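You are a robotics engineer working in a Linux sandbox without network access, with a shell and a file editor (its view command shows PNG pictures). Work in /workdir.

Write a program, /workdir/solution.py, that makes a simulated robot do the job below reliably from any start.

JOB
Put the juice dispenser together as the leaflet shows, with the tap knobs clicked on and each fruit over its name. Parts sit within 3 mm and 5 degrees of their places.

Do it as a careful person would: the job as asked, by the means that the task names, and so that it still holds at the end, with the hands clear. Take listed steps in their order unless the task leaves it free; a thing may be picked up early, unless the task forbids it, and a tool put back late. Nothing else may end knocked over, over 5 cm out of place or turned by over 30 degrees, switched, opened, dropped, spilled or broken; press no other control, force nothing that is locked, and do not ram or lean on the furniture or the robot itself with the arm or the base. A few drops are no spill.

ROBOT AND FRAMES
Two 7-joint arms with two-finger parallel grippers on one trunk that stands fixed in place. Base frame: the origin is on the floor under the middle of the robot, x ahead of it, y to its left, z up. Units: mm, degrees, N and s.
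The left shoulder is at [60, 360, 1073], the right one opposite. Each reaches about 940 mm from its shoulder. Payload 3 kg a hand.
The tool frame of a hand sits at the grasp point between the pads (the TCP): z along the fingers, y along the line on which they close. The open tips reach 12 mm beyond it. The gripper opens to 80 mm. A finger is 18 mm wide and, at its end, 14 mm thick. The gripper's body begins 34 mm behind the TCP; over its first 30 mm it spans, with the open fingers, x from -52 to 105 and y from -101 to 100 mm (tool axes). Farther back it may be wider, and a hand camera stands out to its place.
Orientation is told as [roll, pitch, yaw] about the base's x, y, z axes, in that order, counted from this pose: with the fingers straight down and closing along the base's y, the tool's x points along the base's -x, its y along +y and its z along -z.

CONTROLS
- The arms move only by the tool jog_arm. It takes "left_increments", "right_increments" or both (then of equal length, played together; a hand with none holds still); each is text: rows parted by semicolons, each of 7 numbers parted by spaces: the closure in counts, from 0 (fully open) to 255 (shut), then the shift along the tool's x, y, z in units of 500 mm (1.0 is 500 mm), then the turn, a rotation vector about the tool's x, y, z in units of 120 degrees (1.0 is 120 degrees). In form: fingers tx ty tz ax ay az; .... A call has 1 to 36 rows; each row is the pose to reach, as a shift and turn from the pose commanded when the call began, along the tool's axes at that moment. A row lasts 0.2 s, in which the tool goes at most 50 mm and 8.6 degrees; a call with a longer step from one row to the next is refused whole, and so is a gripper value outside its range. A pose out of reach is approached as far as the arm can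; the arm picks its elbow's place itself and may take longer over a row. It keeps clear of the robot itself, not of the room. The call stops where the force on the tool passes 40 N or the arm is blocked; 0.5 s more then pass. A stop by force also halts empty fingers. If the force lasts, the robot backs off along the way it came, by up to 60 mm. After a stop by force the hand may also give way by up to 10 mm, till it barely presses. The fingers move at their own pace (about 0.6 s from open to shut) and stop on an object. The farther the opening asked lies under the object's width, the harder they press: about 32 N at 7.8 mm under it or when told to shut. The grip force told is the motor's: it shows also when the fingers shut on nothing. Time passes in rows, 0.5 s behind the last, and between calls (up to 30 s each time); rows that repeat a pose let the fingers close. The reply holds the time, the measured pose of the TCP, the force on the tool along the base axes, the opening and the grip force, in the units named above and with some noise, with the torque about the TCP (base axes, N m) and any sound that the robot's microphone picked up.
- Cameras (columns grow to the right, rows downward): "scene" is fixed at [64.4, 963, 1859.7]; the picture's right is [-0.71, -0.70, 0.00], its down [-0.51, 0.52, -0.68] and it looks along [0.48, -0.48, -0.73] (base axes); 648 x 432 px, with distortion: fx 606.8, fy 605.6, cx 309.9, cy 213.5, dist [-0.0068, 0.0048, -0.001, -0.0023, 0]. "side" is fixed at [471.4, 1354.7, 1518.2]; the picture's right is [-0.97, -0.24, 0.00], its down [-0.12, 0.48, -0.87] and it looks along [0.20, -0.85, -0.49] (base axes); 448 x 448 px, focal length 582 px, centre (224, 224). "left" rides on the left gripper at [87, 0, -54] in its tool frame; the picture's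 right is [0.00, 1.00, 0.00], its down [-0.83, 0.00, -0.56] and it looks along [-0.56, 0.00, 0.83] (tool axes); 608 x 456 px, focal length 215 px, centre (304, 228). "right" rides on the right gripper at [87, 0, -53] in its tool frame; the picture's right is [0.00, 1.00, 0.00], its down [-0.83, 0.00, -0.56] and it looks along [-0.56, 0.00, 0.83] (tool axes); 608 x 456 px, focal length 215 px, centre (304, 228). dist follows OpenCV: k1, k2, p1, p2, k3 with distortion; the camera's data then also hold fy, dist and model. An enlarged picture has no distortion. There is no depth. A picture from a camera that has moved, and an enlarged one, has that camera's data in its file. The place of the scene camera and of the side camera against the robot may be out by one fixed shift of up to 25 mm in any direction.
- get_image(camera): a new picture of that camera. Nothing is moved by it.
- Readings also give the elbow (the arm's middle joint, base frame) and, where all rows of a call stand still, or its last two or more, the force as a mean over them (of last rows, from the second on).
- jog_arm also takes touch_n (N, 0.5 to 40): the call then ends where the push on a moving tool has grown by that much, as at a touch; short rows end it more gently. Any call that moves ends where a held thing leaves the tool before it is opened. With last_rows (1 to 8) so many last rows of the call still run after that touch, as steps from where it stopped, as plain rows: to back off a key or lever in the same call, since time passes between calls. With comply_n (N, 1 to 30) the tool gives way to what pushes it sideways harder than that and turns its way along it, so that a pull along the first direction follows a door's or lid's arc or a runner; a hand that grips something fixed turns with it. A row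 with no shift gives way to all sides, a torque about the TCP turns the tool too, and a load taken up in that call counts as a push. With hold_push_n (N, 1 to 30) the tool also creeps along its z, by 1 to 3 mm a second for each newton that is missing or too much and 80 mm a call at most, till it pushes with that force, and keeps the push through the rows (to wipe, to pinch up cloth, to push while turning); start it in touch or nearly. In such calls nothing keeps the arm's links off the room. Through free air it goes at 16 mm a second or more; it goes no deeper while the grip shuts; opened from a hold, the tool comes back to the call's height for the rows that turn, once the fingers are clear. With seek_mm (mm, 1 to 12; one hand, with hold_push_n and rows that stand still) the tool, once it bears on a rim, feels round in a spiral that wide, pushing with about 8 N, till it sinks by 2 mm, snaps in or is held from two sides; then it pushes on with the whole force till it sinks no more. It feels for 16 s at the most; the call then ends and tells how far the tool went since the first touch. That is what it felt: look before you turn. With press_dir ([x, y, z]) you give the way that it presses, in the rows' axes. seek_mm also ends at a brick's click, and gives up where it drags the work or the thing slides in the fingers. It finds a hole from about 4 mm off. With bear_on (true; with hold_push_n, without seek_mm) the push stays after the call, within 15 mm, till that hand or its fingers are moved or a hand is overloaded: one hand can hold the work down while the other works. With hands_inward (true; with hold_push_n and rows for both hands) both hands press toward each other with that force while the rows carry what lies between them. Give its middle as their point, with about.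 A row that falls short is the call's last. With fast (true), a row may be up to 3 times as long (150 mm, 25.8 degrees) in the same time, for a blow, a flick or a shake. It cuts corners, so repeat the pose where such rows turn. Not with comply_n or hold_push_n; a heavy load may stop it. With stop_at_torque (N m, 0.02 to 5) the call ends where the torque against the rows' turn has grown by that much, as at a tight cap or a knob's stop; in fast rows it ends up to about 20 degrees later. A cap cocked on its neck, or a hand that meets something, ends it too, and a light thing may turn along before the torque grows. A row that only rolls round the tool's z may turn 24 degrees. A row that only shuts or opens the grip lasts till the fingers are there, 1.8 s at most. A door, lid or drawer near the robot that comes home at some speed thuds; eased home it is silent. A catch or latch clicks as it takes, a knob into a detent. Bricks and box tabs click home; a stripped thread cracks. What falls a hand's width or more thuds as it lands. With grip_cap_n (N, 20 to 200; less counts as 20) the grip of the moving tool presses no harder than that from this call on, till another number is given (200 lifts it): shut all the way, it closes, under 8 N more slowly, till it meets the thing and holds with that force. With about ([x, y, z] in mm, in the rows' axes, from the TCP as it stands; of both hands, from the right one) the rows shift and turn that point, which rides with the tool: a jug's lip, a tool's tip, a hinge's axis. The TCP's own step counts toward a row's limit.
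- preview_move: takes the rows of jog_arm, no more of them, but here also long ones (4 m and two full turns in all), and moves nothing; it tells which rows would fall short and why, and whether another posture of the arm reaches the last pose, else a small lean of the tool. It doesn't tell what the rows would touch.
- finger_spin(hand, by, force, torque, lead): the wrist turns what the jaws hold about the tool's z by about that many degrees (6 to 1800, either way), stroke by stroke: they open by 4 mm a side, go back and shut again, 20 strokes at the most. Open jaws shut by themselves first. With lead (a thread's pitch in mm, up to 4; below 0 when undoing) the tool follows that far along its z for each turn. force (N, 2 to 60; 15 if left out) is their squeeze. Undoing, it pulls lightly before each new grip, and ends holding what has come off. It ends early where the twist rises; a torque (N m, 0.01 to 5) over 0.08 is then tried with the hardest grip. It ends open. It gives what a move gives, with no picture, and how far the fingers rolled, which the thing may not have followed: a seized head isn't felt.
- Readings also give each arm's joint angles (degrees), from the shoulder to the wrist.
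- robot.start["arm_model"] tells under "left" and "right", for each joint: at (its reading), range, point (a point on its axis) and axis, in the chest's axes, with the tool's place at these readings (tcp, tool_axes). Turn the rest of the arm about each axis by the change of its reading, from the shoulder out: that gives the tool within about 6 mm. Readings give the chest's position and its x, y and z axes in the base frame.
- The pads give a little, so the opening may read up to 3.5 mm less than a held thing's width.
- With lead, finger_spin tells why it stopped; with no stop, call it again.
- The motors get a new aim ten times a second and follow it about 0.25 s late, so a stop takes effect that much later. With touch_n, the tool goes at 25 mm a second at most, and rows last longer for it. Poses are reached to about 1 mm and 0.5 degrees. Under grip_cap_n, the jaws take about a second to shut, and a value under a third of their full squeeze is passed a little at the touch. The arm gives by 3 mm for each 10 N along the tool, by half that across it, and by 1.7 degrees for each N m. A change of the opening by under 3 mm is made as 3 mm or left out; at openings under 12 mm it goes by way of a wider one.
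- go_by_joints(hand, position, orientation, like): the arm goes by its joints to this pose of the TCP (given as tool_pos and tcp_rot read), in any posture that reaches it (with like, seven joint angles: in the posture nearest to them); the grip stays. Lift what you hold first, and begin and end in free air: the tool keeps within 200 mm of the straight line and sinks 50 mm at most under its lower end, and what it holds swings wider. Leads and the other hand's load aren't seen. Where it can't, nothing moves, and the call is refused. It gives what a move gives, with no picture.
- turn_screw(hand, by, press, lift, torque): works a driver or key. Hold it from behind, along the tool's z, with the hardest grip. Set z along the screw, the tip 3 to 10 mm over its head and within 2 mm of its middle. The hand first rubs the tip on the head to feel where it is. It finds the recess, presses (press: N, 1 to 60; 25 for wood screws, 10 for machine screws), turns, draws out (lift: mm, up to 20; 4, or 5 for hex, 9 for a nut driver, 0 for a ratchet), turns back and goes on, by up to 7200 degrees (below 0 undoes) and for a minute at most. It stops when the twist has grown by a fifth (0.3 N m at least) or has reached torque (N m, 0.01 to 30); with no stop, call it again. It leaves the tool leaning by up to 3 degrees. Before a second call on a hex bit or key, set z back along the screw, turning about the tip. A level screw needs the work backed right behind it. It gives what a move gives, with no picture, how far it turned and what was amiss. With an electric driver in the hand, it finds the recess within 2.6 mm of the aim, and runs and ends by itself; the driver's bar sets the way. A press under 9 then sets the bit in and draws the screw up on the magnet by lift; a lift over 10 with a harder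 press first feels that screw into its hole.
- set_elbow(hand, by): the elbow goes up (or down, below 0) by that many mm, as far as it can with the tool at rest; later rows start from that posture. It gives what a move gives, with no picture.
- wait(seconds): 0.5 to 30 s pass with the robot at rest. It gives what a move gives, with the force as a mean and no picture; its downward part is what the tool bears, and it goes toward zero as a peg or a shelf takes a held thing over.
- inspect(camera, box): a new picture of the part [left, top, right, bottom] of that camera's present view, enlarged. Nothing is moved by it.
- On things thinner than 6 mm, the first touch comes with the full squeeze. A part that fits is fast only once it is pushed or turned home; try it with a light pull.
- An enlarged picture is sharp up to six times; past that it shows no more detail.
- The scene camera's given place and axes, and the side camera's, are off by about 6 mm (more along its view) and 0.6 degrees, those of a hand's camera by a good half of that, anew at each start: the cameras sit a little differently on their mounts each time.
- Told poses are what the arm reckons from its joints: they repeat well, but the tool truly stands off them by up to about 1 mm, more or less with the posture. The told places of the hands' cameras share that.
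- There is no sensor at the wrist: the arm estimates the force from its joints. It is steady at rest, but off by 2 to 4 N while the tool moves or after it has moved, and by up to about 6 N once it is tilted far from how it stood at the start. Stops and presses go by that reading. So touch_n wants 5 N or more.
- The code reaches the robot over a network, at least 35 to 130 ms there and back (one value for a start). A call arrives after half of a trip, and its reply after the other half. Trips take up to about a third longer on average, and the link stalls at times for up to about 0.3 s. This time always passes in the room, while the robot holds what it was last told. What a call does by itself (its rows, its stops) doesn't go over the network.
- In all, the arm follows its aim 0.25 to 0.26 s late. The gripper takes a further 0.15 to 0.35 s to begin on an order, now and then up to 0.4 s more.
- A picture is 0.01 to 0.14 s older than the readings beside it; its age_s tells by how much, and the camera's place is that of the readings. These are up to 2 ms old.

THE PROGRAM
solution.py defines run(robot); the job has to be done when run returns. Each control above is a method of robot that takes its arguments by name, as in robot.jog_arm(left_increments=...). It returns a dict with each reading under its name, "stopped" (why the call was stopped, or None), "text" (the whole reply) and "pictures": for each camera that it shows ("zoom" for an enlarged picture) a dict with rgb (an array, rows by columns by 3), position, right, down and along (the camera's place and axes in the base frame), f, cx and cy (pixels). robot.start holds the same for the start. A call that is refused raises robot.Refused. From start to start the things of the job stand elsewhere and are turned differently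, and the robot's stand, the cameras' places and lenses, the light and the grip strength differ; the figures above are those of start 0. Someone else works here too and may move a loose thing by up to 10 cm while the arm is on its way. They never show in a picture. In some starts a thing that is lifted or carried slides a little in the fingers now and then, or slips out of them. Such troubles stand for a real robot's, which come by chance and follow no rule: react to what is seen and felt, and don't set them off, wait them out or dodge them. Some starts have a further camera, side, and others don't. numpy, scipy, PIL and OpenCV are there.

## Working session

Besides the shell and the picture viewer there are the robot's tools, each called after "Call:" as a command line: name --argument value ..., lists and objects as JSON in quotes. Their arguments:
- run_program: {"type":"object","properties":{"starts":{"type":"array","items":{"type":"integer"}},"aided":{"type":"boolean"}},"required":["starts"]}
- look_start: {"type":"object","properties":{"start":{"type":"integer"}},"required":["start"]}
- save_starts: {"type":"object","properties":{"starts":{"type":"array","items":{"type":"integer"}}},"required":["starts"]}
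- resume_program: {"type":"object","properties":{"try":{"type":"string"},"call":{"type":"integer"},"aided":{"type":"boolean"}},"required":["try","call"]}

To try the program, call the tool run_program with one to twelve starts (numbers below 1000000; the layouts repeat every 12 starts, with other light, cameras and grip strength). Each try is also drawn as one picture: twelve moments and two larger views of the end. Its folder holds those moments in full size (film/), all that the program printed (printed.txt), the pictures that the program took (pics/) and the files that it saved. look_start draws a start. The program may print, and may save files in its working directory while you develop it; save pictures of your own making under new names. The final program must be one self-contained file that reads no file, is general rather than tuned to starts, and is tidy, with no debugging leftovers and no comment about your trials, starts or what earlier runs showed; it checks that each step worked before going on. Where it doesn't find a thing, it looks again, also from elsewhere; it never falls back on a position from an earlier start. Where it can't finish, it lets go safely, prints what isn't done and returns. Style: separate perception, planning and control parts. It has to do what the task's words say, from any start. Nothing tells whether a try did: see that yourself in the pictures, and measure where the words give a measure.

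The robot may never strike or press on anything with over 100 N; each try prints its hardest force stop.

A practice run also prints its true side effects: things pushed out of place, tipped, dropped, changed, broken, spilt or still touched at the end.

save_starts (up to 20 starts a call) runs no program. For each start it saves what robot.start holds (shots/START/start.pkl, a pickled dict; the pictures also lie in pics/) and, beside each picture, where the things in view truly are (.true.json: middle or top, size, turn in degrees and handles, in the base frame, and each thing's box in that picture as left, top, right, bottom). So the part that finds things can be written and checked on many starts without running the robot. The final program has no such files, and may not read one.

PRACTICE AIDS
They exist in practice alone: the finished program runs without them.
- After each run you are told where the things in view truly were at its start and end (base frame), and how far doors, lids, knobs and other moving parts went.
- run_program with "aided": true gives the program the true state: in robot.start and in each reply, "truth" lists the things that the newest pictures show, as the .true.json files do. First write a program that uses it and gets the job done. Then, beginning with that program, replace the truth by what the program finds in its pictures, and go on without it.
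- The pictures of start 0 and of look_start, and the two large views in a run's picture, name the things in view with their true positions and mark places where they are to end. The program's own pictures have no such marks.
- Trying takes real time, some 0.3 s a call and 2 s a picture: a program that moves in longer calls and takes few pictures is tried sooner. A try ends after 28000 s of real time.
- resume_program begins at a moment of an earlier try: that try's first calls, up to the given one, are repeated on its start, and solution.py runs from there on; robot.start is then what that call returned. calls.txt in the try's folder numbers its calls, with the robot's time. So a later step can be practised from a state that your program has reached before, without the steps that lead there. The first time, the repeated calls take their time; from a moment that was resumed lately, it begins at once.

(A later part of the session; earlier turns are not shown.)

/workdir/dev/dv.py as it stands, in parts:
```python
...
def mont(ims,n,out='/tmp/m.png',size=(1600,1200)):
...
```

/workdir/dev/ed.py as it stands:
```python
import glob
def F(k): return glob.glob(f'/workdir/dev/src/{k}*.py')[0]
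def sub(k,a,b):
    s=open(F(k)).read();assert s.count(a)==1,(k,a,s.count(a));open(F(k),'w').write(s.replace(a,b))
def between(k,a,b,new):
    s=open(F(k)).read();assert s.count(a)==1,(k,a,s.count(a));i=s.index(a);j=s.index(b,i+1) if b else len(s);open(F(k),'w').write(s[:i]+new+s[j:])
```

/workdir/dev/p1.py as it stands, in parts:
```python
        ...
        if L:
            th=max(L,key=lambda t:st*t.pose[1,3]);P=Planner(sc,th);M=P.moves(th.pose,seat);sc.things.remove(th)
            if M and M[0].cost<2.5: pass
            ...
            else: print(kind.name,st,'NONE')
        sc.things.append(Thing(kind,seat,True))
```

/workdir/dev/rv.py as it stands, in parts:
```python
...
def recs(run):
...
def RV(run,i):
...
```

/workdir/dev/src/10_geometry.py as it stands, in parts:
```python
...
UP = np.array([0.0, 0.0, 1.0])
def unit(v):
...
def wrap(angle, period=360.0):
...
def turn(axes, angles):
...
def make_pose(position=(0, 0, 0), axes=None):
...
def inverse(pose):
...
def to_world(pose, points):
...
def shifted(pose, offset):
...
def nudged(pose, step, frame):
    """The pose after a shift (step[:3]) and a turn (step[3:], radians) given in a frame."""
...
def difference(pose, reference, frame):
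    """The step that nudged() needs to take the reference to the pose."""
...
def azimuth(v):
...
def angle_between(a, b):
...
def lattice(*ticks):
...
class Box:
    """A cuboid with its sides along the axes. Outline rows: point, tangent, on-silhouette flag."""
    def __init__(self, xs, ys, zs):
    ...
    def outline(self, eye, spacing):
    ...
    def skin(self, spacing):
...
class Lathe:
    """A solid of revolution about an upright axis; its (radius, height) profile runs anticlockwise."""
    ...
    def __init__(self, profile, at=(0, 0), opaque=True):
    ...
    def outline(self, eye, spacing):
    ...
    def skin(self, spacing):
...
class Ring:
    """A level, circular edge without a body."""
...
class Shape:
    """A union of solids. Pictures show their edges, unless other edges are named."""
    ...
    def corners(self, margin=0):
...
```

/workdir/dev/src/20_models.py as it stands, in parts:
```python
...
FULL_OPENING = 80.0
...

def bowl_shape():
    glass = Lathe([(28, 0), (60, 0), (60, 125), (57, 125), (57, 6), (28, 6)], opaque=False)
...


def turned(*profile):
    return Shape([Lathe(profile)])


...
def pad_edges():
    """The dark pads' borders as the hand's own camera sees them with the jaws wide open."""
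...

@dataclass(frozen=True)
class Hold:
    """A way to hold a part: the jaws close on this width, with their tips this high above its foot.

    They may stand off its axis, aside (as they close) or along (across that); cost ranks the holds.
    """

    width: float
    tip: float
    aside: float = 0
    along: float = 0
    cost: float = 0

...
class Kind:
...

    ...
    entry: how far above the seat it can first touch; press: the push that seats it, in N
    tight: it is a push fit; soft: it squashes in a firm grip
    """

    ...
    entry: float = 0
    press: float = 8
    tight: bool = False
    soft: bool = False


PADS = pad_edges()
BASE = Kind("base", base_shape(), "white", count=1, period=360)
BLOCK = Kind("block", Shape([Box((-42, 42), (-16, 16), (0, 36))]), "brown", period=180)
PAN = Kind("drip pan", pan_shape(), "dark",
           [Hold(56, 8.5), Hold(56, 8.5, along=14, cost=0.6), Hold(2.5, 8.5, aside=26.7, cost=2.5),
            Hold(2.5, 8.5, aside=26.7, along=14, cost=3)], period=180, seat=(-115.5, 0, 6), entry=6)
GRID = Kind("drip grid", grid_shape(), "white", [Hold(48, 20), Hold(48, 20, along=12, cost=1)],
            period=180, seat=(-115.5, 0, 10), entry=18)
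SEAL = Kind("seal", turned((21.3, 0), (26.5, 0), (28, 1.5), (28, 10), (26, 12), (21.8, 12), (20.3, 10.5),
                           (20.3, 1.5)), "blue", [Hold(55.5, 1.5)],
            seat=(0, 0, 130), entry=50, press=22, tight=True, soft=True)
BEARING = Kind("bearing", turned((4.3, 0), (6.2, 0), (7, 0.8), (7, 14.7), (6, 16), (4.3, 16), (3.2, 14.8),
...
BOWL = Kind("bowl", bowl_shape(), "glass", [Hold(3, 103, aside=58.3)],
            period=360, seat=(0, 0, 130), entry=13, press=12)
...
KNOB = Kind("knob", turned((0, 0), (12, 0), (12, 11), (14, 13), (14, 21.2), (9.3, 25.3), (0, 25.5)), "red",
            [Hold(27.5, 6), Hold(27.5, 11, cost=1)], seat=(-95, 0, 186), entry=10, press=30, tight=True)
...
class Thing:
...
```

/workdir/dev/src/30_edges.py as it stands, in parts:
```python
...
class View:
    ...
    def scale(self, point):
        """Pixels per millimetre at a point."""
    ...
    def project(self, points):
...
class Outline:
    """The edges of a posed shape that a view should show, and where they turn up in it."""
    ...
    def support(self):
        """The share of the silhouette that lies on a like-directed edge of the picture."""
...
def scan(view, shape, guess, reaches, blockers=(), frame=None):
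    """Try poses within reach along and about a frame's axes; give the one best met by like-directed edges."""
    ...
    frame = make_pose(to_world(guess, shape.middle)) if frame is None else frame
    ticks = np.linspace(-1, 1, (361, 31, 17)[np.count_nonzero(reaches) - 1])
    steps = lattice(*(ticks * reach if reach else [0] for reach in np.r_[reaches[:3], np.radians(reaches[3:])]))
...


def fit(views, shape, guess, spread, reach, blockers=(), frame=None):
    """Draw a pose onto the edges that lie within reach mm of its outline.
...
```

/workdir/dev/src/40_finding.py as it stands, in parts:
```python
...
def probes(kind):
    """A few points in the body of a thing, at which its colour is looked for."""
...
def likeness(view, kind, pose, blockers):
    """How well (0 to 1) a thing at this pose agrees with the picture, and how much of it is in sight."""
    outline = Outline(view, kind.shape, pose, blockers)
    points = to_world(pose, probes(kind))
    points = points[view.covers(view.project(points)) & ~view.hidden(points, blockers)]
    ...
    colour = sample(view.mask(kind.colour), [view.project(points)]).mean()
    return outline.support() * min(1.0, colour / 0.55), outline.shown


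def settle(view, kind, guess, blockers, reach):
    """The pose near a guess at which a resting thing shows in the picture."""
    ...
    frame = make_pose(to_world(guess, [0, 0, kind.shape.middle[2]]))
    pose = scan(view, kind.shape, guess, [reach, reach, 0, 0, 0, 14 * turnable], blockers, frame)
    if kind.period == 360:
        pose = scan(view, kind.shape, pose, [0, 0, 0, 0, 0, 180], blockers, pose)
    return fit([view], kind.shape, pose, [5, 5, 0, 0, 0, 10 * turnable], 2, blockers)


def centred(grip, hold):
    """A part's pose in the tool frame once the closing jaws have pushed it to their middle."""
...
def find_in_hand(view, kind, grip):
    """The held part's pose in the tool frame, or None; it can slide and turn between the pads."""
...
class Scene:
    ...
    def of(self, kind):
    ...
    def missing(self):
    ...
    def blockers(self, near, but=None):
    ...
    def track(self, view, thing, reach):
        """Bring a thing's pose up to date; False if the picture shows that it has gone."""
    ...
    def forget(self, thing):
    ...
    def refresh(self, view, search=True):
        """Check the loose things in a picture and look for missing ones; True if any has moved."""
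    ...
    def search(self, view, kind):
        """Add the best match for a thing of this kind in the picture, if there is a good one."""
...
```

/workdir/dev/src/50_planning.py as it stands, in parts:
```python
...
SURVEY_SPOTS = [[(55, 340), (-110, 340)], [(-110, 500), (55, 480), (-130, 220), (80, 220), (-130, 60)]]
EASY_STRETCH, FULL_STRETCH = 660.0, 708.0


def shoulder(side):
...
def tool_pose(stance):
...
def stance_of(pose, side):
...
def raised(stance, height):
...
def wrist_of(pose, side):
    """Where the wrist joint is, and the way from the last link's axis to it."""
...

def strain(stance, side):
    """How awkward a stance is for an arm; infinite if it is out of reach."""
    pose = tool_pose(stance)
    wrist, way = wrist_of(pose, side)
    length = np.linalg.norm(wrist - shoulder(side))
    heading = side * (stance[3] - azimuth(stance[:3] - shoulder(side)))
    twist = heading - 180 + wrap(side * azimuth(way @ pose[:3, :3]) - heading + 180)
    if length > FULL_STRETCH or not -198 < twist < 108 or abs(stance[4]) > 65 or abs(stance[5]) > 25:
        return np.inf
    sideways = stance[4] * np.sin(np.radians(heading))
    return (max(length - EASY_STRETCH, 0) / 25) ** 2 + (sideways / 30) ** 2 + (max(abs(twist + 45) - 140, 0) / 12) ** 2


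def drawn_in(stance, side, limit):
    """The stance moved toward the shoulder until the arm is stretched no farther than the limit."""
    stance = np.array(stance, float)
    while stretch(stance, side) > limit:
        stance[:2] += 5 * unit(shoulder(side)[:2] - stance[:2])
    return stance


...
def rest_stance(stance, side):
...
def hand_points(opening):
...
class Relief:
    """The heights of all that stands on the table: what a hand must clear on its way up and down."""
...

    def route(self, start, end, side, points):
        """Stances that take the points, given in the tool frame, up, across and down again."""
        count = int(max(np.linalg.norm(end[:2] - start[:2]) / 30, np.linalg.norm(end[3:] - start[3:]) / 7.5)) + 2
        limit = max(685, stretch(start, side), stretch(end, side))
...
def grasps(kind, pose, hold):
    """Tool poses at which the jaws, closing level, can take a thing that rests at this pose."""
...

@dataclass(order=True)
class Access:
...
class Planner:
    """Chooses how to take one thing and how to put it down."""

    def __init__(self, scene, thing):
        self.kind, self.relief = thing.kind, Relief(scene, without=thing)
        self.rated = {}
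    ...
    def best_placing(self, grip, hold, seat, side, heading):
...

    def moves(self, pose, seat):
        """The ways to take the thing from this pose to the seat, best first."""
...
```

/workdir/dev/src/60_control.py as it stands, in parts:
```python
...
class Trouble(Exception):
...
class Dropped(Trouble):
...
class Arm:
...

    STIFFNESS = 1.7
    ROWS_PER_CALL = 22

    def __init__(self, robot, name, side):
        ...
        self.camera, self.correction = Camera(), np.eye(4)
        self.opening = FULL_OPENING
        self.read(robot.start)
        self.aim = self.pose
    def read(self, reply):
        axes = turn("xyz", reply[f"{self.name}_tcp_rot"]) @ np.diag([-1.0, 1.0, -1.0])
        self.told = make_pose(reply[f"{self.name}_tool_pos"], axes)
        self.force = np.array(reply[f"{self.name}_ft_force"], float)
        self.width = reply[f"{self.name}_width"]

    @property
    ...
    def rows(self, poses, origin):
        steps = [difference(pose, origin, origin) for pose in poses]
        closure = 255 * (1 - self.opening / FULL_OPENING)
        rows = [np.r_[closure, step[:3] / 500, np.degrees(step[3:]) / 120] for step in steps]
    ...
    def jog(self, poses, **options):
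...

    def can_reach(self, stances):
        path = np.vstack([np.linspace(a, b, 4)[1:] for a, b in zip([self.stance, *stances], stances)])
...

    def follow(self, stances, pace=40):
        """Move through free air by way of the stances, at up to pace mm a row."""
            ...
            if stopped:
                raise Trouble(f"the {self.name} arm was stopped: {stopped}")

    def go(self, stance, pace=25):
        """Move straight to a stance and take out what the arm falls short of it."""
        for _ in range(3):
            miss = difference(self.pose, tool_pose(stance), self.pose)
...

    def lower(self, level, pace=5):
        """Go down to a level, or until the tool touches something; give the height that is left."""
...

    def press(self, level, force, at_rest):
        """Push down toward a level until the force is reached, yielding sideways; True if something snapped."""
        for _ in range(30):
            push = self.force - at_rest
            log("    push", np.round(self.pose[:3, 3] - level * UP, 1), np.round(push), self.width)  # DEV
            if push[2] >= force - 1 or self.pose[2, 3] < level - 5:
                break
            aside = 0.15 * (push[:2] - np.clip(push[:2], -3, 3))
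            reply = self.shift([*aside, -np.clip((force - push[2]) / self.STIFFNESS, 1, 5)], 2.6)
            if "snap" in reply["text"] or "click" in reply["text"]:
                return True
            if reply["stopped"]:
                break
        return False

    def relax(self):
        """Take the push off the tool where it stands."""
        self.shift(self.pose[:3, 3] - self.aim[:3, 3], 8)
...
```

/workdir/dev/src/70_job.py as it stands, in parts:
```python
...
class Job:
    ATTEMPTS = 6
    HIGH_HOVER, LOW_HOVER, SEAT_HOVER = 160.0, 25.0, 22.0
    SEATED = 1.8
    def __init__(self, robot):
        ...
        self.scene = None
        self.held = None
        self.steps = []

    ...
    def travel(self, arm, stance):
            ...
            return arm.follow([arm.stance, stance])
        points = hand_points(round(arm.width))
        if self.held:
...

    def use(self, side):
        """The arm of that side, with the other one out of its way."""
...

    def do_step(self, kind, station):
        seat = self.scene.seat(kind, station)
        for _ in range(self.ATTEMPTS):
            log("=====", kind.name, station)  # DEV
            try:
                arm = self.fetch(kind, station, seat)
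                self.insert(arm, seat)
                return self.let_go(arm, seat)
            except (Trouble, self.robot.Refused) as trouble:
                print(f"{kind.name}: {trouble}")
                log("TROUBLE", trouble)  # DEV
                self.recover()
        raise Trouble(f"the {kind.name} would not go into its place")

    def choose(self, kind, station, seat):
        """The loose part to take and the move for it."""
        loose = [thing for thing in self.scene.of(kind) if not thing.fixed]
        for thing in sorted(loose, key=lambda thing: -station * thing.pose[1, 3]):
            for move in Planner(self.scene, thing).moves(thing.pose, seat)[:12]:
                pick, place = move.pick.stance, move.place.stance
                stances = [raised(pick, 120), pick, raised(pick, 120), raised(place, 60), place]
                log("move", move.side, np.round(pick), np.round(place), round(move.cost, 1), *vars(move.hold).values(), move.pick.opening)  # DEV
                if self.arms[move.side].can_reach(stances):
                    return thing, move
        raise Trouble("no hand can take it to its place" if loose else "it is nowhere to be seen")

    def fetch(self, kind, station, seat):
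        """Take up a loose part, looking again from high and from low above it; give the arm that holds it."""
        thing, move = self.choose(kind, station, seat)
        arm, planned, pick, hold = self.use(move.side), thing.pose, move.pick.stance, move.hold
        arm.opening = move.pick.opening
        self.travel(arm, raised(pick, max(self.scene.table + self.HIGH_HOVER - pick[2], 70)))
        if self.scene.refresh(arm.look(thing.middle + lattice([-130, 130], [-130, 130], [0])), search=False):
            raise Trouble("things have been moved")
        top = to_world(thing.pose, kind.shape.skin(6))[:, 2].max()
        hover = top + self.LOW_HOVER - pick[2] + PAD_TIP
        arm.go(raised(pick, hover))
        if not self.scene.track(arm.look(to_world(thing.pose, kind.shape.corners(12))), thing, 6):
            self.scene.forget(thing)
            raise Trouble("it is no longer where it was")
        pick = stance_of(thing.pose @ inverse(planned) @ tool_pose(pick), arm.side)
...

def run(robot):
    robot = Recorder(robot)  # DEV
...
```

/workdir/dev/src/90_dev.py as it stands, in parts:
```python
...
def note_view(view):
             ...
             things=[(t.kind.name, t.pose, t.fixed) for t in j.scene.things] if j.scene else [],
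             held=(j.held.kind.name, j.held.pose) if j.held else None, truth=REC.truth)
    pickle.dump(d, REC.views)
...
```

View /tmp/m.png

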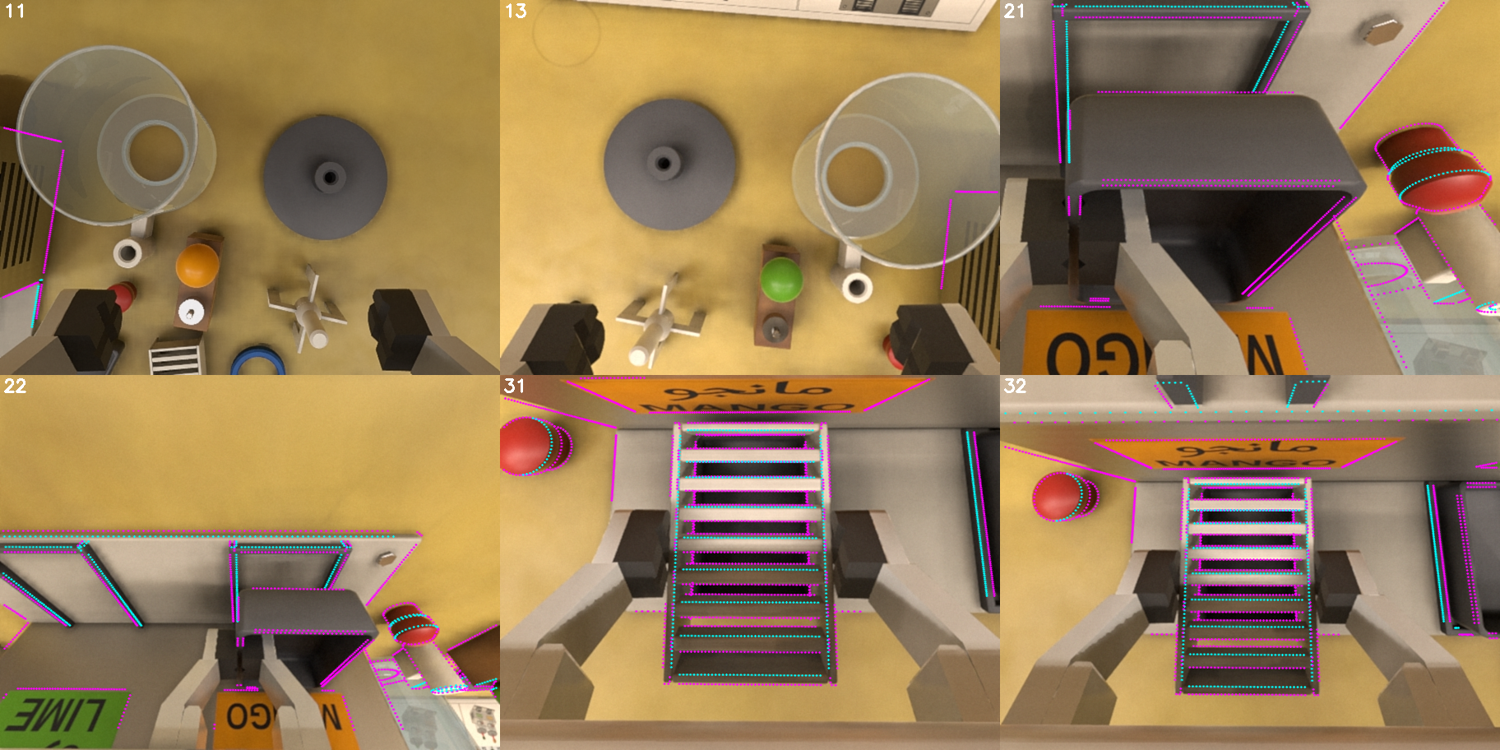

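```bash
cd /workdir && python3 - <<'EOF'
exec(open('/workdir/dev/ed.py').read())
between('20','def bowl_shape','def turned','''def tap_shape():
    return Shape([Lathe([(6.9, 0), (13, 0), (13, 44), (8.4, 44), (6.9, 42.5)], (-95, 0)),
                  Box((-84, -58), (-6.3, 6.3), (0, 35))])


def bowl_shape():
    glass = Lathe([(28, 0), (60, 0), (60, 125), (57, 125), (57, 6), (28, 6)], opaque=False)
    tap = tap_shape().solids
    return Shape([glass] + tap, [Ring(60.7, 123.3), Ring(57.9, 123.3), Ring(60, 5), Ring(28, 6)] + tap)


''')
sub('20','PADS = pad_edges()\n','PADS, TAP = pad_edges(), tap_shape()\nGRID_FRAME = Shape([Box((-36, 36), (-24, 24), (27.9, 28))])\n')
sub('40','''    return outline.support() * min(1.0, colour / 0.55), outline.shown
''','''    outlines = [Outline(view, shape, pose, blockers) for shape in [kind.shape] + [TAP] * (kind is BOWL)]
    return min(o.support() for o in outlines) * min(1.0, colour / 0.55), min(o.shown for o in outlines)
''')
sub('40','''    outline = Outline(view, kind.shape, pose, blockers)
    points = to_world(pose, probes(kind))''','''    points = to_world(pose, probes(kind))''')
sub('40','''    pose = scan(view, kind.shape, guess, [reach, reach, 0, 0, 0, 14 * turnable], blockers, frame)
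    if kind.period == 360:
        pose = scan(view, kind.shape, pose, [0, 0, 0, 0, 0, 180], blockers, pose)
''','''    shape = GRID_FRAME if kind is GRID else kind.shape
    pose = scan(view, shape, guess, [reach, reach, 0, 0, 0, 14 * turnable], blockers, frame)
    if kind is BOWL:
        turns = [scan(view, TAP, pose @ make_pose(axes=turn("z", yaw)), [0, 0, 0, 0, 0, 16], blockers, pose)
                 for yaw in range(0, 360, 30)]
        outlines = [Outline(view, TAP, turned_pose, blockers) for turned_pose in turns]
        pose = turns[np.argmax([outline.support() * outline.shown for outline in outlines])]
''')
sub('30','(361, 31, 17)','(65, 31, 17)')
EOF
cat > dev/t1.py <<'EOF'
exec(open('/workdir/dev/rv.py').read())
def log(*a): print(*a)
for run in sys.argv[1:]:
  sc=None
  for i in range(11,15):
    v=RV(run,i);sc=sc or v.scene
    for k in sc.missing():
        t=sc.search(v,k)
        if t and k in(BOWL,GRID,PAN): print(i,k.name,t.pose[:3,3],round(azimuth(t.pose[:3,0]),1),round(t.merit,2))
  print(run,[k.name for k in sc.missing()])
  for i,d in enumerate(recs(run)[:70]):
    if i<15 or d['held']: continue
    v=RV(run,i)
    for t in v.scene.of(GRID):
        b=v.scene.blockers(t.middle,t)
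        if t.fixed or v.scale(t.middle)<1 or Outline(v,GRID.shape,t.pose,b).shown<.7: continue
        p=settle(v,GRID,t.pose,b,5);tr=min((np.array(x['centre'][:2])-p[:2,3] for x in v.truth if x['name']=='drip grid'),key=np.linalg.norm)
        print(f'({i} {np.linalg.norm(tr):.1f} {likeness(v,GRID,p,b)[0]:.2f})',end=' ')
  print()
EOF
python3 dev/t1.py 012_start0 012_start2 012_start7
```

```text
12 drip pan [ 624.22 -101.28  739.6 ] 161.4 0.9
12 drip grid [ 634.16 -201.04  739.6 ] 13.9 0.81
14 drip pan [610.19 302.1  739.6 ] -177.5 0.88
14 drip grid [596.58 377.06 739.6 ] -1.5 0.84
012_start0 ['bowl']
(15 0.9 0.87) (17 1.0 0.81) (19 0.8 0.70) (24 0.3 0.65) (29 0.3 0.84) (30 0.2 0.95) (49 1.0 0.81) (52 1.0 0.80) (56 0.7 0.88) (58 0.9 0.88) (59 0.9 0.95) (65 0.6 0.74) 
12 drip pan [ 629.02 -201.84  739.86] -1.8 0.93
12 drip grid [ 628.28 -284.41  739.86] 15.8 0.86
14 drip pan [624.82 208.78 739.86] 31.0 0.93
14 drip grid [604.89 296.51 739.86] 0.4 0.76
012_start2 ['bowl']
(15 1.0 0.84) (20 0.4 0.63) (25 1.3 0.86) (26 1.1 0.91) (30 0.4 0.76) (31 0.4 0.79) (32 0.4 0.79) (33 0.3 0.93) 
12 drip pan [632.78 -10.15 739.82] 0.1 0.72
12 drip grid [624.73 -81.42 739.82] 1.8 0.84
14 drip pan [619.   395.59 739.82] -178.1 0.89
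14 bowl [850.38 439.21 739.82] -0.2 0.65
14 drip grid [633.65 469.42 739.82] 1.3 0.81
012_start7 ['bowl']
(15 0.7 0.89) (16 0.4 0.94) (20 0.9 0.86) (21 0.8 0.91) (25 1.1 0.83) (26 1.0 0.80) (27 0.5 0.76) (28 1.4 0.98) (32 1.0 0.82) (33 0.7 0.85) (34 1.0 0.94) 
```

```bash
cd /workdir && cat >> dev/rv.py <<'EOF'
def crop(v,shape,p,n=360,over=True,pad=1.25,blockers=()):
    px=v.project(to_world(p,shape.skin(10.)));c=(px.min(0)+px.max(0))/2;r=np.ptp(px,axis=0).max()/2*pad;k=n/2/r
    im=cv2.warpAffine(v.meta['rgb'],np.array([[k,0,n/2-k*c[0]],[0,k,n/2-k*c[1]]]),(n,n),flags=cv2.INTER_CUBIC)
    if over:
        o=Outline(v,shape,p,blockers)
        for q,f in zip((o.pixels-c)*k+n/2,o.outer): cv2.circle(im,(int(q[0]*8),int(q[1]*8)),6,(255,0,255) if f else (0,255,255),-1,cv2.LINE_AA,3)
    return im
EOF
cat > dev/t2.py <<'EOF'
exec(open('/workdir/dev/rv.py').read())
ims=[]
for run,i,y in(('012_start0',11,-140),('012_start0',12,-140),('012_start0',13,340),('012_start0',14,340),('012_start0',17,-140),('012_start0',19,340),('012_start0',21,340),('012_start2',15,240)):
    v=RV(run,i);p=fit([v],BOWL.shape,make_pose([850,y,740]),[2,2,0,0,0,1],2);ims.append(crop(v,TAP,p));print(i,Outline(v,TAP,p).support(),Outline(v,BOWL.shape,p).support(),likeness(v,BOWL,p,[]))
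mont(ims,4)
EOF
python3 dev/t2.py
```

```text
11 0.5394736842105263 0.8822115384615384 (np.float64(0.5394736842105263), np.float64(1.0))
12 0.6781609195402298 0.7375 (np.float64(0.6781609195402298), np.float64(0.3764705882352941))
13 0.5679012345679012 0.8521303258145363 (np.float64(0.5679012345679012), np.float64(0.9344262295081968))
14 0.6702127659574468 0.6561085972850679 (np.float64(0.6561085972850679), np.float64(0.5011337868480725))
17 0.8695652173913043 0.77734375 (np.float64(0.77734375), np.float64(0.6416040100250626))
19 0.7948717948717948 0.6130952380952381 (np.float64(0.6130952380952381), np.float64(0.5656565656565656))
21 0.37815126050420167 0.30566037735849055 (np.float64(0.30566037735849055), np.float64(0.5430327868852459))
15 0.8472222222222222 0.782312925170068 (np.float64(0.782312925170068), np.float64(0.36386138613861385))
```

View /tmp/m.png

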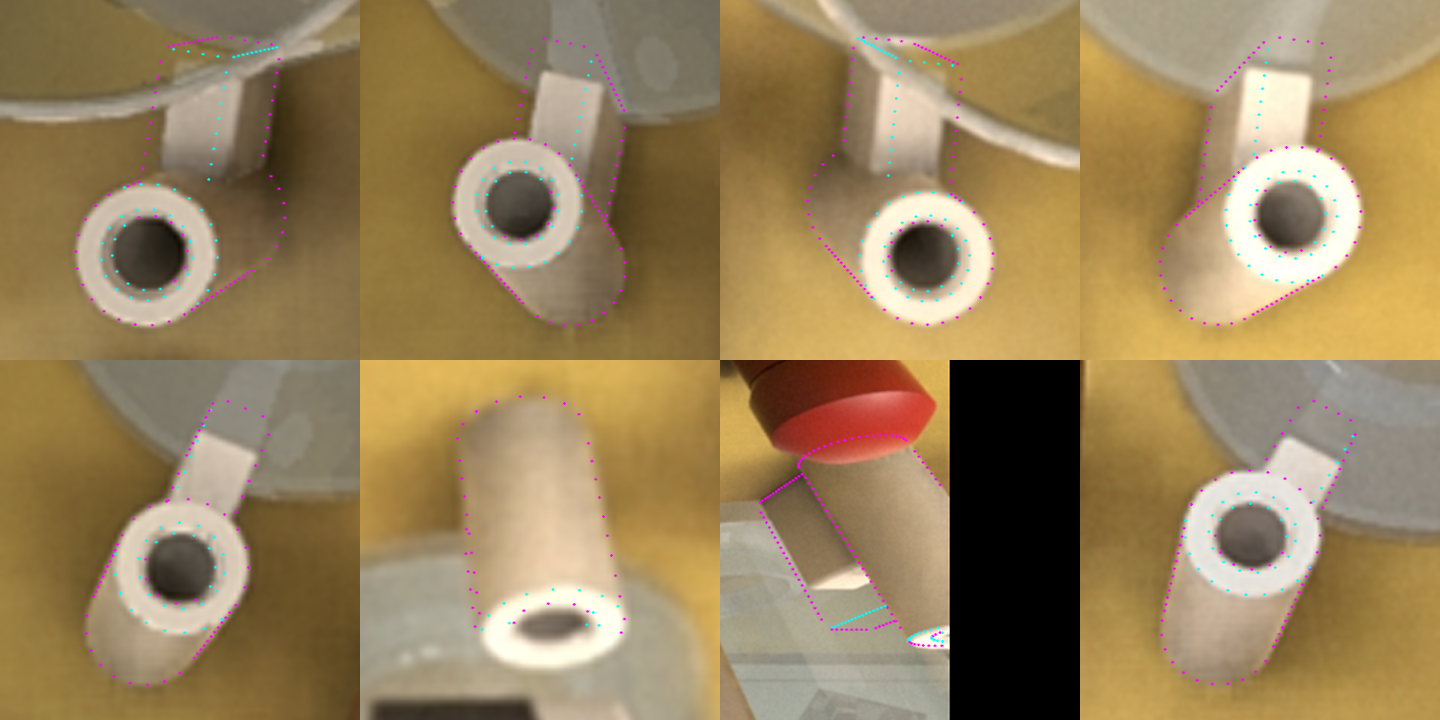

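```bash
cd /workdir && python3 - <<'EOF'
exec(open('/workdir/dev/ed.py').read())
between('20','def tap_shape','def turned','''def tap_shape():
    return Shape([Lathe([(6.8, 0), (13, 0), (13, 44), (8.3, 44), (6.8, 42.5)], (-95, 0))])


def bowl_shape():
    glass = Lathe([(28, 0), (60, 0), (60, 125), (57, 125), (57, 6), (28, 6)], opaque=False)
    tap = tap_shape().solids + [Box((-84, -59), (-6, 6), (0, 22))]
    return Shape([glass] + tap, [Ring(60.7, 123.3), Ring(57.9, 123.3), Ring(60, 5), Ring(28, 6)] + tap)


''')
sub('20','''    tight: it is a push fit;''','''    halt: how far above the seat the fingers must take a new grip, for the palm to clear the post
    tight: it is a push fit;''')
sub('20','    press: float = 8\n','    press: float = 8\n    halt: float = 0\n')
sub('20','entry=50, press=22,','entry=50, press=20, halt=26,')
sub('20','seat=(-115.5, 0, 6)','seat=(-115, 0, 6)')
sub('20','seat=(-115.5, 0, 10)','seat=(-115, 0, 10)')
s=open(F('20')).read().rstrip('\n')+'''


@dataclass
class Load:
    """A part in a hand: how it is held, its pose in the tool frame, and where it was taken from."""

    kind: Kind
    hold: Hold
    grip: np.ndarray
    origin: np.ndarray
''';open(F('20'),'w').write(s)
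between('50','def strain(','def drawn_in','''def strain(stance, side):
    """How awkward a stance is for an arm; infinite if it is out of reach."""
    pose = tool_pose(stance)
    wrist, way = wrist_of(pose, side)
    outward = wrist - shoulder(side)
    length = np.linalg.norm(outward)
    if length > FULL_STRETCH or abs(stance[4]) > 65 or abs(stance[5]) > 25:
        return np.inf
    heading = side * (stance[3] - azimuth(stance[:3] - shoulder(side)))
    twist = abs(heading - 135 + wrap(side * azimuth(way @ pose[:3, :3]) - heading + 180))
    droop = np.degrees(np.arccos((length ** 2 + FOREARM ** 2 - UPPER_ARM ** 2) / (2 * length * FOREARM)))
    bend = angle_between(pose[:3, 2], outward) - droop - FOREARM_KINK
    swing = 90 - angle_between(np.cross(pose[:3, 2], outward), UP)
    if twist > 153 or bend < -24:
        return np.inf
    excesses = [(length - EASY_STRETCH) / 25, (twist - 138) / 12, (5 - bend) / 15, abs(swing) / (16 + max(bend, 0) / 2)]
    return (np.maximum(excesses, 0) ** 2).sum()


''')
sub('50','EASY_STRETCH, FULL_STRETCH = 660.0, 708.0\n','UPPER_ARM, FOREARM, FOREARM_KINK = 326.6, 392.8, 12.1\nEASY_STRETCH, FULL_STRETCH = 660.0, 708.0\n')
sub('50','@dataclass(order=True)','''def corner_first(tool, kind, seat):
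    """Tool poses that lead a box into a loose, sharp-edged socket: by a corner, then a side, then all of it.

    The tool pose given is the one at the seat. Sideways strokes push the socket into line on the way.
    """
    corner = seat @ make_pose(kind.shape.low + kind.entry * UP)
    steps = [(2.5, 2.5, 4, 7, -4.5), (2.5, 2.5, -3, 7, -4.5), (-1.5, 2.5, -3, 7, -4.5), (-1.5, 2.5, -3, 7, 0),
             (2.5, 2.5, -3, 7, 0), (1.5, -2, -3, 7, 0), (1.5, -1.7, -4, 0, 0), (0, 0, -5, 0, 0)]
    return [nudged(shifted(tool, kind.entry * UP), np.r_[step[:3], np.radians(step[3:]), 0], corner) for step in steps]


@dataclass(order=True)''')
sub('50','''    def __init__(self, scene, thing):
        self.kind, self.relief = thing.kind, Relief(scene, without=thing)''','''    def __init__(self, scene, kind, without=None):
        self.kind, self.relief = kind, Relief(scene, without)''')
sub('50','''    def moves(self''','''    def best_grasp(self, pose, side):
        hold = self.kind.holds[0]
        return min(self.access(tool, side, hold) for tool in grasps(self.kind, pose, hold))

    def moves(self''')
sub('50','def route(self, start, end, side, points):\n        """Stances that take the points, given in the tool frame, up, across and down again."""\n','''def route(self, start, end, side, load=None):
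        """Stances that take a hand, with its load, up, across and down again."""
        points = np.vstack([hand_points(FULL_OPENING), hand_points(20)])
        if load:
            points = np.vstack([points, to_world(load.grip, load.kind.shape.skin(6))])
''')
# control
sub('60','''        self.opening = FULL_OPENING
''','''        self.opening, self.load = FULL_OPENING, None
''')
sub('60','''        self.width = reply[f"{self.name}_width"]
''','''        self.width, self.joints = reply[f"{self.name}_width"], reply[f"{self.name}_joint angles"]
''')
sub('60','''        closure = 255''','''        for before, step in zip(steps, steps[1:]):
            if np.linalg.norm(step[3:] - before[3:]) > np.pi:
                step[3:] -= 2 * np.pi * unit(step[3:])
        closure = 255''')
between('60','    def can_reach','    def follow','''    def can_follow(self, *legs):
        """Whether the arm keeps within its reach along these lists of stances."""
        stances = [stance for leg in legs for stance in leg[::-(len(leg) // 16 + 1)][::-1]]
        return "fall short" not in self.robot.preview_move(**self.rows(map(tool_pose, stances), self.pose))["text"]

    def untwist(self):
        """If the elbow has swung out or the wrist has flipped, go back to the plain posture, in free air."""
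        if max(abs(self.joints[2]), abs(self.joints[4])) > 50:
            log("  untwist", np.round(self.joints))  # DEV
            angles = Rotation.from_matrix(self.told[:3, :3] @ self.ZERO_AXES).as_euler("xyz", degrees=True)
            self.read(self.robot.go_by_joints(hand=self.name, position=self.told[:3, 3].tolist(),
                                              orientation=angles.tolist(),
                                              like=[0, -15, 0, 120, 0, 55, float(self.side * self.stance[3] - 180)]))
            self.aim = self.pose

''')
sub('60','np.diag([-1.0, 1.0, -1.0])','self.ZERO_AXES')
sub('60','    STIFFNESS = 1.7\n','    ZERO_AXES = np.diag([-1.0, 1.0, -1.0])\n    STIFFNESS = 1.7\n')
sub('60','''                raise Trouble(f"the {self.name} arm was stopped: {stopped}")
''','''                raise Trouble(f"the {self.name} arm was stopped: {stopped}")
            if np.linalg.norm(difference(self.pose, self.aim, self.aim) / [8, 8, 8, 0.1, 0.1, 0.1]) > 1:
                self.aim = self.pose
                raise Trouble(f"the {self.name} arm does not reach there")
''')
sub('60','''    def lower(self''','''    def feel_along(self, poses):
        """Move slowly through the poses, resting at each; False if the tool meets something."""
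        rows = []
        for start, end in zip([self.aim, *poses], poses):
            rows += [nudged(start, share * difference(end, start, start), start) for share in (0.35, 0.7, 1, 1)]
        return not self.jog(rows, touch_n=9)["stopped"]

    def lower(self''')
between('60','    def press(self','    def relax','''    def press(self, level, force, at_rest):
        """Push down, yielding sideways, until the level or the force is reached; True if something snapped."""
        for _ in range(30):
            push = self.force - at_rest
            log("    push", np.round(self.pose[:3, 3], 1), np.round(push), self.width)  # DEV
            if push[2] >= force - 1 or self.pose[2, 3] < level:
                break
            aside = 0.15 * (push[:2] - np.clip(push[:2], -3, 3))
            down = np.clip(min((force - push[2]) / self.STIFFNESS, self.pose[2, 3] - level + 1), 1, 5)
            reply = self.shift([*aside, -down], 2.6)
            if "snap" in reply["text"] or "click" in reply["text"]:
                return True
            if reply["stopped"]:
                break
        return False

''')
# job
sub('70','        self.held = None\n        self.steps = []','        self.steps = []')
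between('70','        points = hand_points(round(arm.width))','    def use(','''        arm.follow(Relief(self.scene).route(arm.stance, stance, arm.side, arm.load), 32 if arm.load else 45)

    def park(self, arm):
        stance = rest_stance(arm.stance, arm.side)
        if np.linalg.norm(arm.stance[:3] - stance[:3]) > 20:
            self.travel(arm, stance)
            log("  parked", arm.side, np.round(arm.joints))  # DEV
            arm.untwist()

''')
between('70','    def do_step','def run(robot)','''    def do_step(self, kind, station):
        seat = self.scene.seat(kind, station)
        halt = shifted(seat, kind.halt * UP)
        for _ in range(self.ATTEMPTS):
            log("=====", kind.name, station)  # DEV
            try:
                arm = self.fetch(*self.choose(kind, station, halt))
                self.insert(arm, halt)
                if kind.halt:
                    self.push_on(arm, kind, seat, kind.halt)
                return self.verify(arm, kind, seat)
            except (Trouble, self.robot.Refused) as trouble:
                print(f"{kind.name}: {trouble}")
                log("TROUBLE", trouble)  # DEV
                self.recover(trouble)
        raise Trouble(f"the {kind.name} would not go into its place")

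    def choose(self, kind, station, seat):
        """The loose part to take and the move for it."""
        loose = [thing for thing in self.scene.of(kind) if not thing.fixed]
        for thing in sorted(loose, key=lambda thing: -station * thing.pose[1, 3]):
            planner = Planner(self.scene, kind, without=thing)
            for move in planner.moves(thing.pose, seat)[:15]:
                arm, pick, place = self.use(move.side), move.pick.stance, move.place.stance
                load = Load(kind, move.hold, inverse(tool_pose(pick)) @ thing.pose, thing.pose)
                log("move", move.side, np.round(pick[:5]), np.round(place[3]), round(move.cost, 1), kind.holds.index(move.hold), move.pick.opening)  # DEV
                if arm.can_follow(planner.relief.route(arm.stance, self.high_over(pick), arm.side), [pick],
                                  planner.relief.route(pick, place, arm.side, load)):
                    return thing, move
        raise Trouble("no hand can take it to its place" if loose else "it is nowhere to be seen")

    def high_over(self, stance):
        return raised(stance, max(self.scene.table + self.HIGH_HOVER - stance[2], 70))

    def fetch(self, thing, move):
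        """Take up a loose part, looking again from high and from low above it; give the arm that holds it."""
        arm, kind, planned, pick = self.arms[move.side], thing.kind, thing.pose, move.pick.stance
        arm.opening = move.pick.opening
        self.travel(arm, self.high_over(pick))
        if self.scene.refresh(arm.look(thing.middle + lattice([-130, 130], [-130, 130], [0])), search=False):
            raise Trouble("things have been moved")
        clear = to_world(thing.pose, kind.shape.skin(6))[:, 2].max() + 20 - pick[2]
        arm.go(raised(pick, clear + self.LOW_HOVER))
        if not self.scene.track(arm.look(to_world(thing.pose, kind.shape.corners(12))), thing, 6):
            self.scene.forget(thing)
            raise Trouble("it is no longer where it was")
        pick = stance_of(thing.pose @ inverse(planned) @ tool_pose(pick), arm.side)
        log("  track", brief(thing.pose, planned), truth_error(kind, thing.pose))  # DEV
        arm.go(raised(pick, clear))
        if arm.lower(pick[2]) > 2.5:
            raise Trouble("the fingers met something on the way down")
        self.grip(arm, thing, move.hold, lightly=kind.soft)
        self.scene.forget(thing)
        arm.follow([raised(arm.stance, 42 if kind.stand else 20)], 11)
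        return arm

    @staticmethod
    def grip(arm, thing, hold, lightly=False):
        arm.set_jaws(hold.width - 6 if lightly else 0)
        log("  grip", arm.width, np.round(arm.joints))  # DEV
        if not lightly and not max(hold.width - 3.5, hold.width / 3) < arm.width < hold.width + 2.5:
            raise Trouble("the fingers did not close on it")
        arm.load = Load(thing.kind, hold, centred(inverse(arm.pose) @ thing.pose, hold), thing.pose)

    @staticmethod
    def check_grip(arm):
        """Measure how the part sits in the fingers."""
        load = arm.load
        grip = find_in_hand(arm.look(to_world(arm.pose @ load.grip, load.kind.shape.corners(8))), load.kind, load.grip)
        if grip is None:
            raise Dropped("it does not show between the fingers")
        log("  in hand", brief(grip, load.grip), truth_error(load.kind, arm.pose @ grip))  # DEV
        load.grip = grip

    def placing(self, arm, pose):
        load = arm.load
        place = Planner(self.scene, load.kind).best_placing(load.grip, load.hold, pose, arm.side, arm.stance[3])
        if place.cost == np.inf:
            raise Trouble("it sits too badly in the fingers")
        return place

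    def insert(self, arm, seat):
        """Bring the held part over its seat, line it up by sight, push it in and let go."""
        kind = arm.load.kind
        self.travel(arm, raised(self.placing(arm, seat).stance, kind.entry - kind.halt + self.SEAT_HOVER))
        for nudge in ((0, 0), (0, 0), (1.3, 0), (-1.3, 0), (0, 1.3), (0, -1.3)):
            self.check_grip(arm)
            view = arm.look(seat[:3, 3] + lattice([-100, 100], [-100, 100], [0]))
            drift = shifted(self.scene.drift(view, kind, seat, (kind.shape, arm.pose @ arm.load.grip)), [*nudge, 0])
            log("  drift", brief(drift @ seat, seat))  # DEV
            place = self.placing(arm, seat)
            goal = stance_of(drift @ tool_pose(place.stance), arm.side)
            arm.go(raised(goal, kind.entry - kind.halt + 4), 12)
            log("  above", np.round(arm.joints), truth_error(kind, shifted(seat, (kind.entry - kind.halt + 4) * UP)))  # DEV
            if self.push_in(arm, drift @ seat, goal):
                return self.let_go(arm, place.opening)
            arm.follow([raised(arm.stance, 8), raised(goal, kind.entry - kind.halt + self.SEAT_HOVER)], 8)
        raise Trouble("it does not go in")

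    def push_in(self, arm, seat, goal):
        kind, level, at_rest = arm.load.kind, goal[2], arm.force
        if kind is GRID and not arm.feel_along(corner_first(tool_pose(goal), kind, seat)):
            return False
        if not kind.soft:
            arm.lower(level, 3)
            return self.push_home(arm, level, at_rest)
        arm.lower(level + kind.entry - kind.halt - 5, 3)
        arm.set_jaws(0)
        arm.press(level, kind.press, at_rest)
        arm.relax()
        return arm.pose[2, 3] - level < self.SEATED

    def push_home(self, arm, level, at_rest):
        """Press the held part onto its seat; True if it is felt, or for a knob heard, to be there."""
        kind = arm.load.kind
        for force in (kind.press, min(1.5 * kind.press, 36))[:1 + kind.tight]:
            snapped = arm.press(level - 5, force, at_rest)
            home = snapped if kind is KNOB else -4 < arm.pose[2, 3] - level < self.SEATED
            log("  gap", round(arm.pose[2, 3] - level, 1), snapped)  # DEV
            if home:
                break
        arm.relax()
        return home

    def push_on(self, arm, kind, seat, gap):
        """Take a new grip on a part that stands a gap above its seat, and push it home."""
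        access = Planner(self.scene, kind).best_grasp(seat, arm.side)
        log("  regrip", np.round(access.stance), round(access.cost, 1), access.opening)  # DEV
        if access.cost == np.inf:
            raise Trouble("there is no room to push it home")
        arm.opening = access.opening
        self.travel(arm, raised(access.stance, gap + 30))
        arm.go(raised(access.stance, gap + 16))
        if arm.lower(access.stance[2] + gap) > 2.5:
            raise Trouble("the fingers met something on the way down")
        at_rest = arm.force
        self.grip(arm, Thing(kind, shifted(seat, gap * UP)), kind.holds[0])
        if not self.push_home(arm, access.stance[2], at_rest):
            raise Trouble("it does not go home")
        self.let_go(arm, access.opening)

    @staticmethod
    def let_go(arm, opening):
        arm.set_jaws(opening)
        arm.load = None
        arm.follow([raised(arm.stance, 15), raised(arm.stance, 55)], 16)

    def verify(self, arm, kind, seat):
        """See that the part sits in its place."""
        view = arm.look(to_world(seat, kind.shape.corners(15)))
        blockers = self.scene.blockers(seat[:3, 3])
        seen = fit([view], kind.shape, seat, [2, 2, 1, 2, 2, 2 if kind.period else 0], 2, blockers)
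        log("  left", brief(seen, seat), np.round(likeness(view, kind, seen, blockers), 2), truth_error(kind, seat))  # DEV
        if Outline(view, kind.shape, seen, blockers).support() < 0.3:
            raise Trouble("it does not show in its place")
        self.scene.things.append(Thing(kind, seat, fixed=True))

    def recover(self, trouble):
        """Free the hand, rise, and find out where things are now."""
        arm = max(self.arms.values(), key=lambda a: np.linalg.norm(a.stance[:3] - rest_stance(a.stance, a.side)[:3]))
        if arm.load:
            log("HELD", arm.width, np.round(arm.stance), truth_error(arm.load.kind, arm.pose @ arm.load.grip))  # DEV
        if arm.load and not isinstance(trouble, Dropped):
            stance = self.placing(arm, arm.load.origin).stance
            self.travel(arm, raised(stance, 45))
            arm.go(raised(stance, 40))
            arm.lower(stance[2] - 1)
        self.let_go(arm, min(max(arm.width + 12, arm.opening), FULL_OPENING))
        self.survey(near=arm.stance[:3])
        if self.scene.missing():  # DEV
            raise Trouble("DEV: missing")  # DEV


''')
sub('70','160.0, 25.0, 22.0','160.0, 17.0, 22.0')
sub('90','held=(j.held.kind.name, j.held.pose) if j.held else None','held=next(((a.load.kind.name, a.load.grip) for a in j.arms.values() if a.load), None)')
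s=open('dev/p1.py').read().replace('P=Planner(sc,th);M=P.moves(th.pose,seat)','P=Planner(sc,kind,th);M=P.moves(th.pose,shifted(seat,kind.halt*UP))').replace("        sc.things.append(Thing(kind,seat,True))","        if kind.halt: a=P.best_grasp(seat,M[0].side);print('   regrip',M[0].side,a.stance[3:5].round(),round(a.cost,1))\n        sc.things.append(Thing(kind,seat,True))").replace('<2.5','<3.5')
open('dev/p1.py','w').write(s)
EOF
python3 dev/t1.py 012_start0 012_start7 | grep bowl
python3 dev/p1.py 0 1 2 3 4 5 & python3 dev/p1.py 6 7 8 9 10 11 > /tmp/o7; wait; cat /tmp/o7
```

```text
11 bowl [ 849.32 -141.34  739.6 ] -0.2 0.62
012_start0 ['bowl']
13 bowl [850.28 439.15 739.82] 0.1 0.72
012_start7 ['bowl']
start 0 20
drip pan  1 n 9 arm 1 [183. -10.] 180.0 3 cost 4.1 [(0.0, 16.5, 440), (0.4, 16.5, 516)] 1.0s
   regrip 1 [255.  44.] 7.9
   regrip -1 [30. 44.] 7.4
mango     1 n 15 arm -1 [15. 44.] 30.0 0 cost 9.1 [(0.0, 50.0, 539), (0.0, 50.0, 685)] 1.0s
start 1 20
   regrip 1 [-15.  44.] 8.2
   regrip -1 [15. 44.] 8.2
start 2 20
   regrip 1 [-15.  44.] 8.2
   regrip -1 [15. 44.] 8.2
start 3 20
   regrip 1 [255.  44.] 7.9
   regrip -1 [30. 44.] 7.4
mango     1 n 15 arm -1 [15. 44.] 30.0 0 cost 9.1 [(0.0, 50.0, 539), (0.0, 50.0, 685)] 0.9s
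start 4 20
drip pan  1 n 32 arm 1 [161. -10.] 180.0 1 cost 3.9 [(1.2, 64.0, 448), (0.4, 70.0, 546)] 1.8s
   regrip 1 [-15.  44.] 8.2
   regrip -1 [15. 44.] 8.2
start 5 20
drip pan  1 n 7 arm 1 [180. -10.] 180.0 3 cost 4.1 [(0.0, 16.5, 458), (0.4, 16.5, 516)] 0.9s
drip pan  -1 n 34 arm -1 [-173.  -10.] -180.0 1 cost 4.3 [(1.2, 64.0, 484), (0.4, 70.0, 597)] 1.5s
   regrip 1 [255.  44.] 7.9
   regrip -1 [30. 44.] 7.4
mango     1 n 15 arm -1 [15. 44.] 30.0 0 cost 9.1 [(0.0, 50.0, 539), (0.0, 50.0, 685)] 1.0s
start 6 20
drip pan  1 n 12 arm 1 [181. -10.] 180.0 3 cost 4.1 [(0.0, 16.5, 437), (0.4, 16.5, 516)] 1.0s
   regrip 1 [255.  44.] 7.9
   regrip -1 [30. 44.] 7.4
mango     1 n 15 arm -1 [15. 44.] 30.0 0 cost 9.1 [(0.0, 50.0, 539), (0.0, 50.0, 685)] 1.0s
start 7 20
drip pan  1 n 7 arm 1 [182. -10.] 180.0 3 cost 4.0 [(0.0, 16.5, 440), (0.4, 16.5, 489)] 0.9s
drip pan  -1 n 14 arm 1 [180. -10.] 180.0 3 cost 4.1 [(0.0, 16.5, 551), (0.4, 16.5, 513)] 1.2s
   regrip 1 [255.  44.] 7.9
   regrip 1 [45. 50.] 5.3
bearing   -1 n 158 arm 1 [-43.  30.] -15.0 0 cost 4.5 [(0.0, 27.5, 660), (1.2, 27.5, 571)] 2.2s
paddle    -1 n 8 arm -1 [-72.  38.] 0.0 0 cost 9.1 [(0.0, 27.5, 586), (3.0, 27.5, 686)] 0.7s
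lid       1 n 12 arm 1 [26. 38.] 0.0 0 cost 4.1 [(0.0, 43.5, 708), (0.0, 43.5, 525)] 0.9s
start 8 20
drip pan  1 n 6 arm 1 [164. -10.] 180.0 3 cost 4.1 [(0.0, 16.5, 435), (0.4, 16.5, 516)] 0.9s
   regrip 1 [255.  44.] 7.9
   regrip -1 [30. 44.] 7.4
mango     1 n 15 arm -1 [15. 44.] 30.0 0 cost 9.1 [(0.0, 50.0, 539), (0.0, 50.0, 685)] 1.0s
start 9 20
drip pan  -1 n 41 arm -1 [-174.  -10.] -180.0 1 cost 4.3 [(1.2, 64.0, 483), (0.4, 70.0, 597)] 1.5s
   regrip 1 [255.  44.] 7.9
   regrip -1 [30. 44.] 7.4
mango     1 n 15 arm -1 [15. 44.] 30.0 0 cost 9.1 [(0.0, 50.0, 539), (0.0, 50.0, 685)] 1.1s
start 10 20
drip pan  1 n 12 arm 1 [177. -10.] 180.0 3 cost 4.1 [(0.0, 16.5, 486), (0.4, 16.5, 558)] 1.0s
drip pan  -1 n 30 arm -1 [-180.  -10.] -180.0 3 cost 4.1 [(0.0, 16.5, 475), (0.4, 16.5, 558)] 1.3s
   regrip 1 [-15.  44.] 8.2
   regrip -1 [15. 44.] 8.2
start 11 20
   regrip 1 [255.  44.] 7.9
   regrip -1 [30. 44.] 7.4
bearing   -1 n 8 arm -1 [-101.  -20.] -150.0 0 cost 10.6 [(7.0, 27.5, 543), (1.2, 27.5, 660)] 1.4s
mango     1 n 15 arm -1 [15. 44.] 30.0 0 cost 9.1 [(0.0, 50.0, 539), (0.0, 50.0, 685)] 1.0s
```

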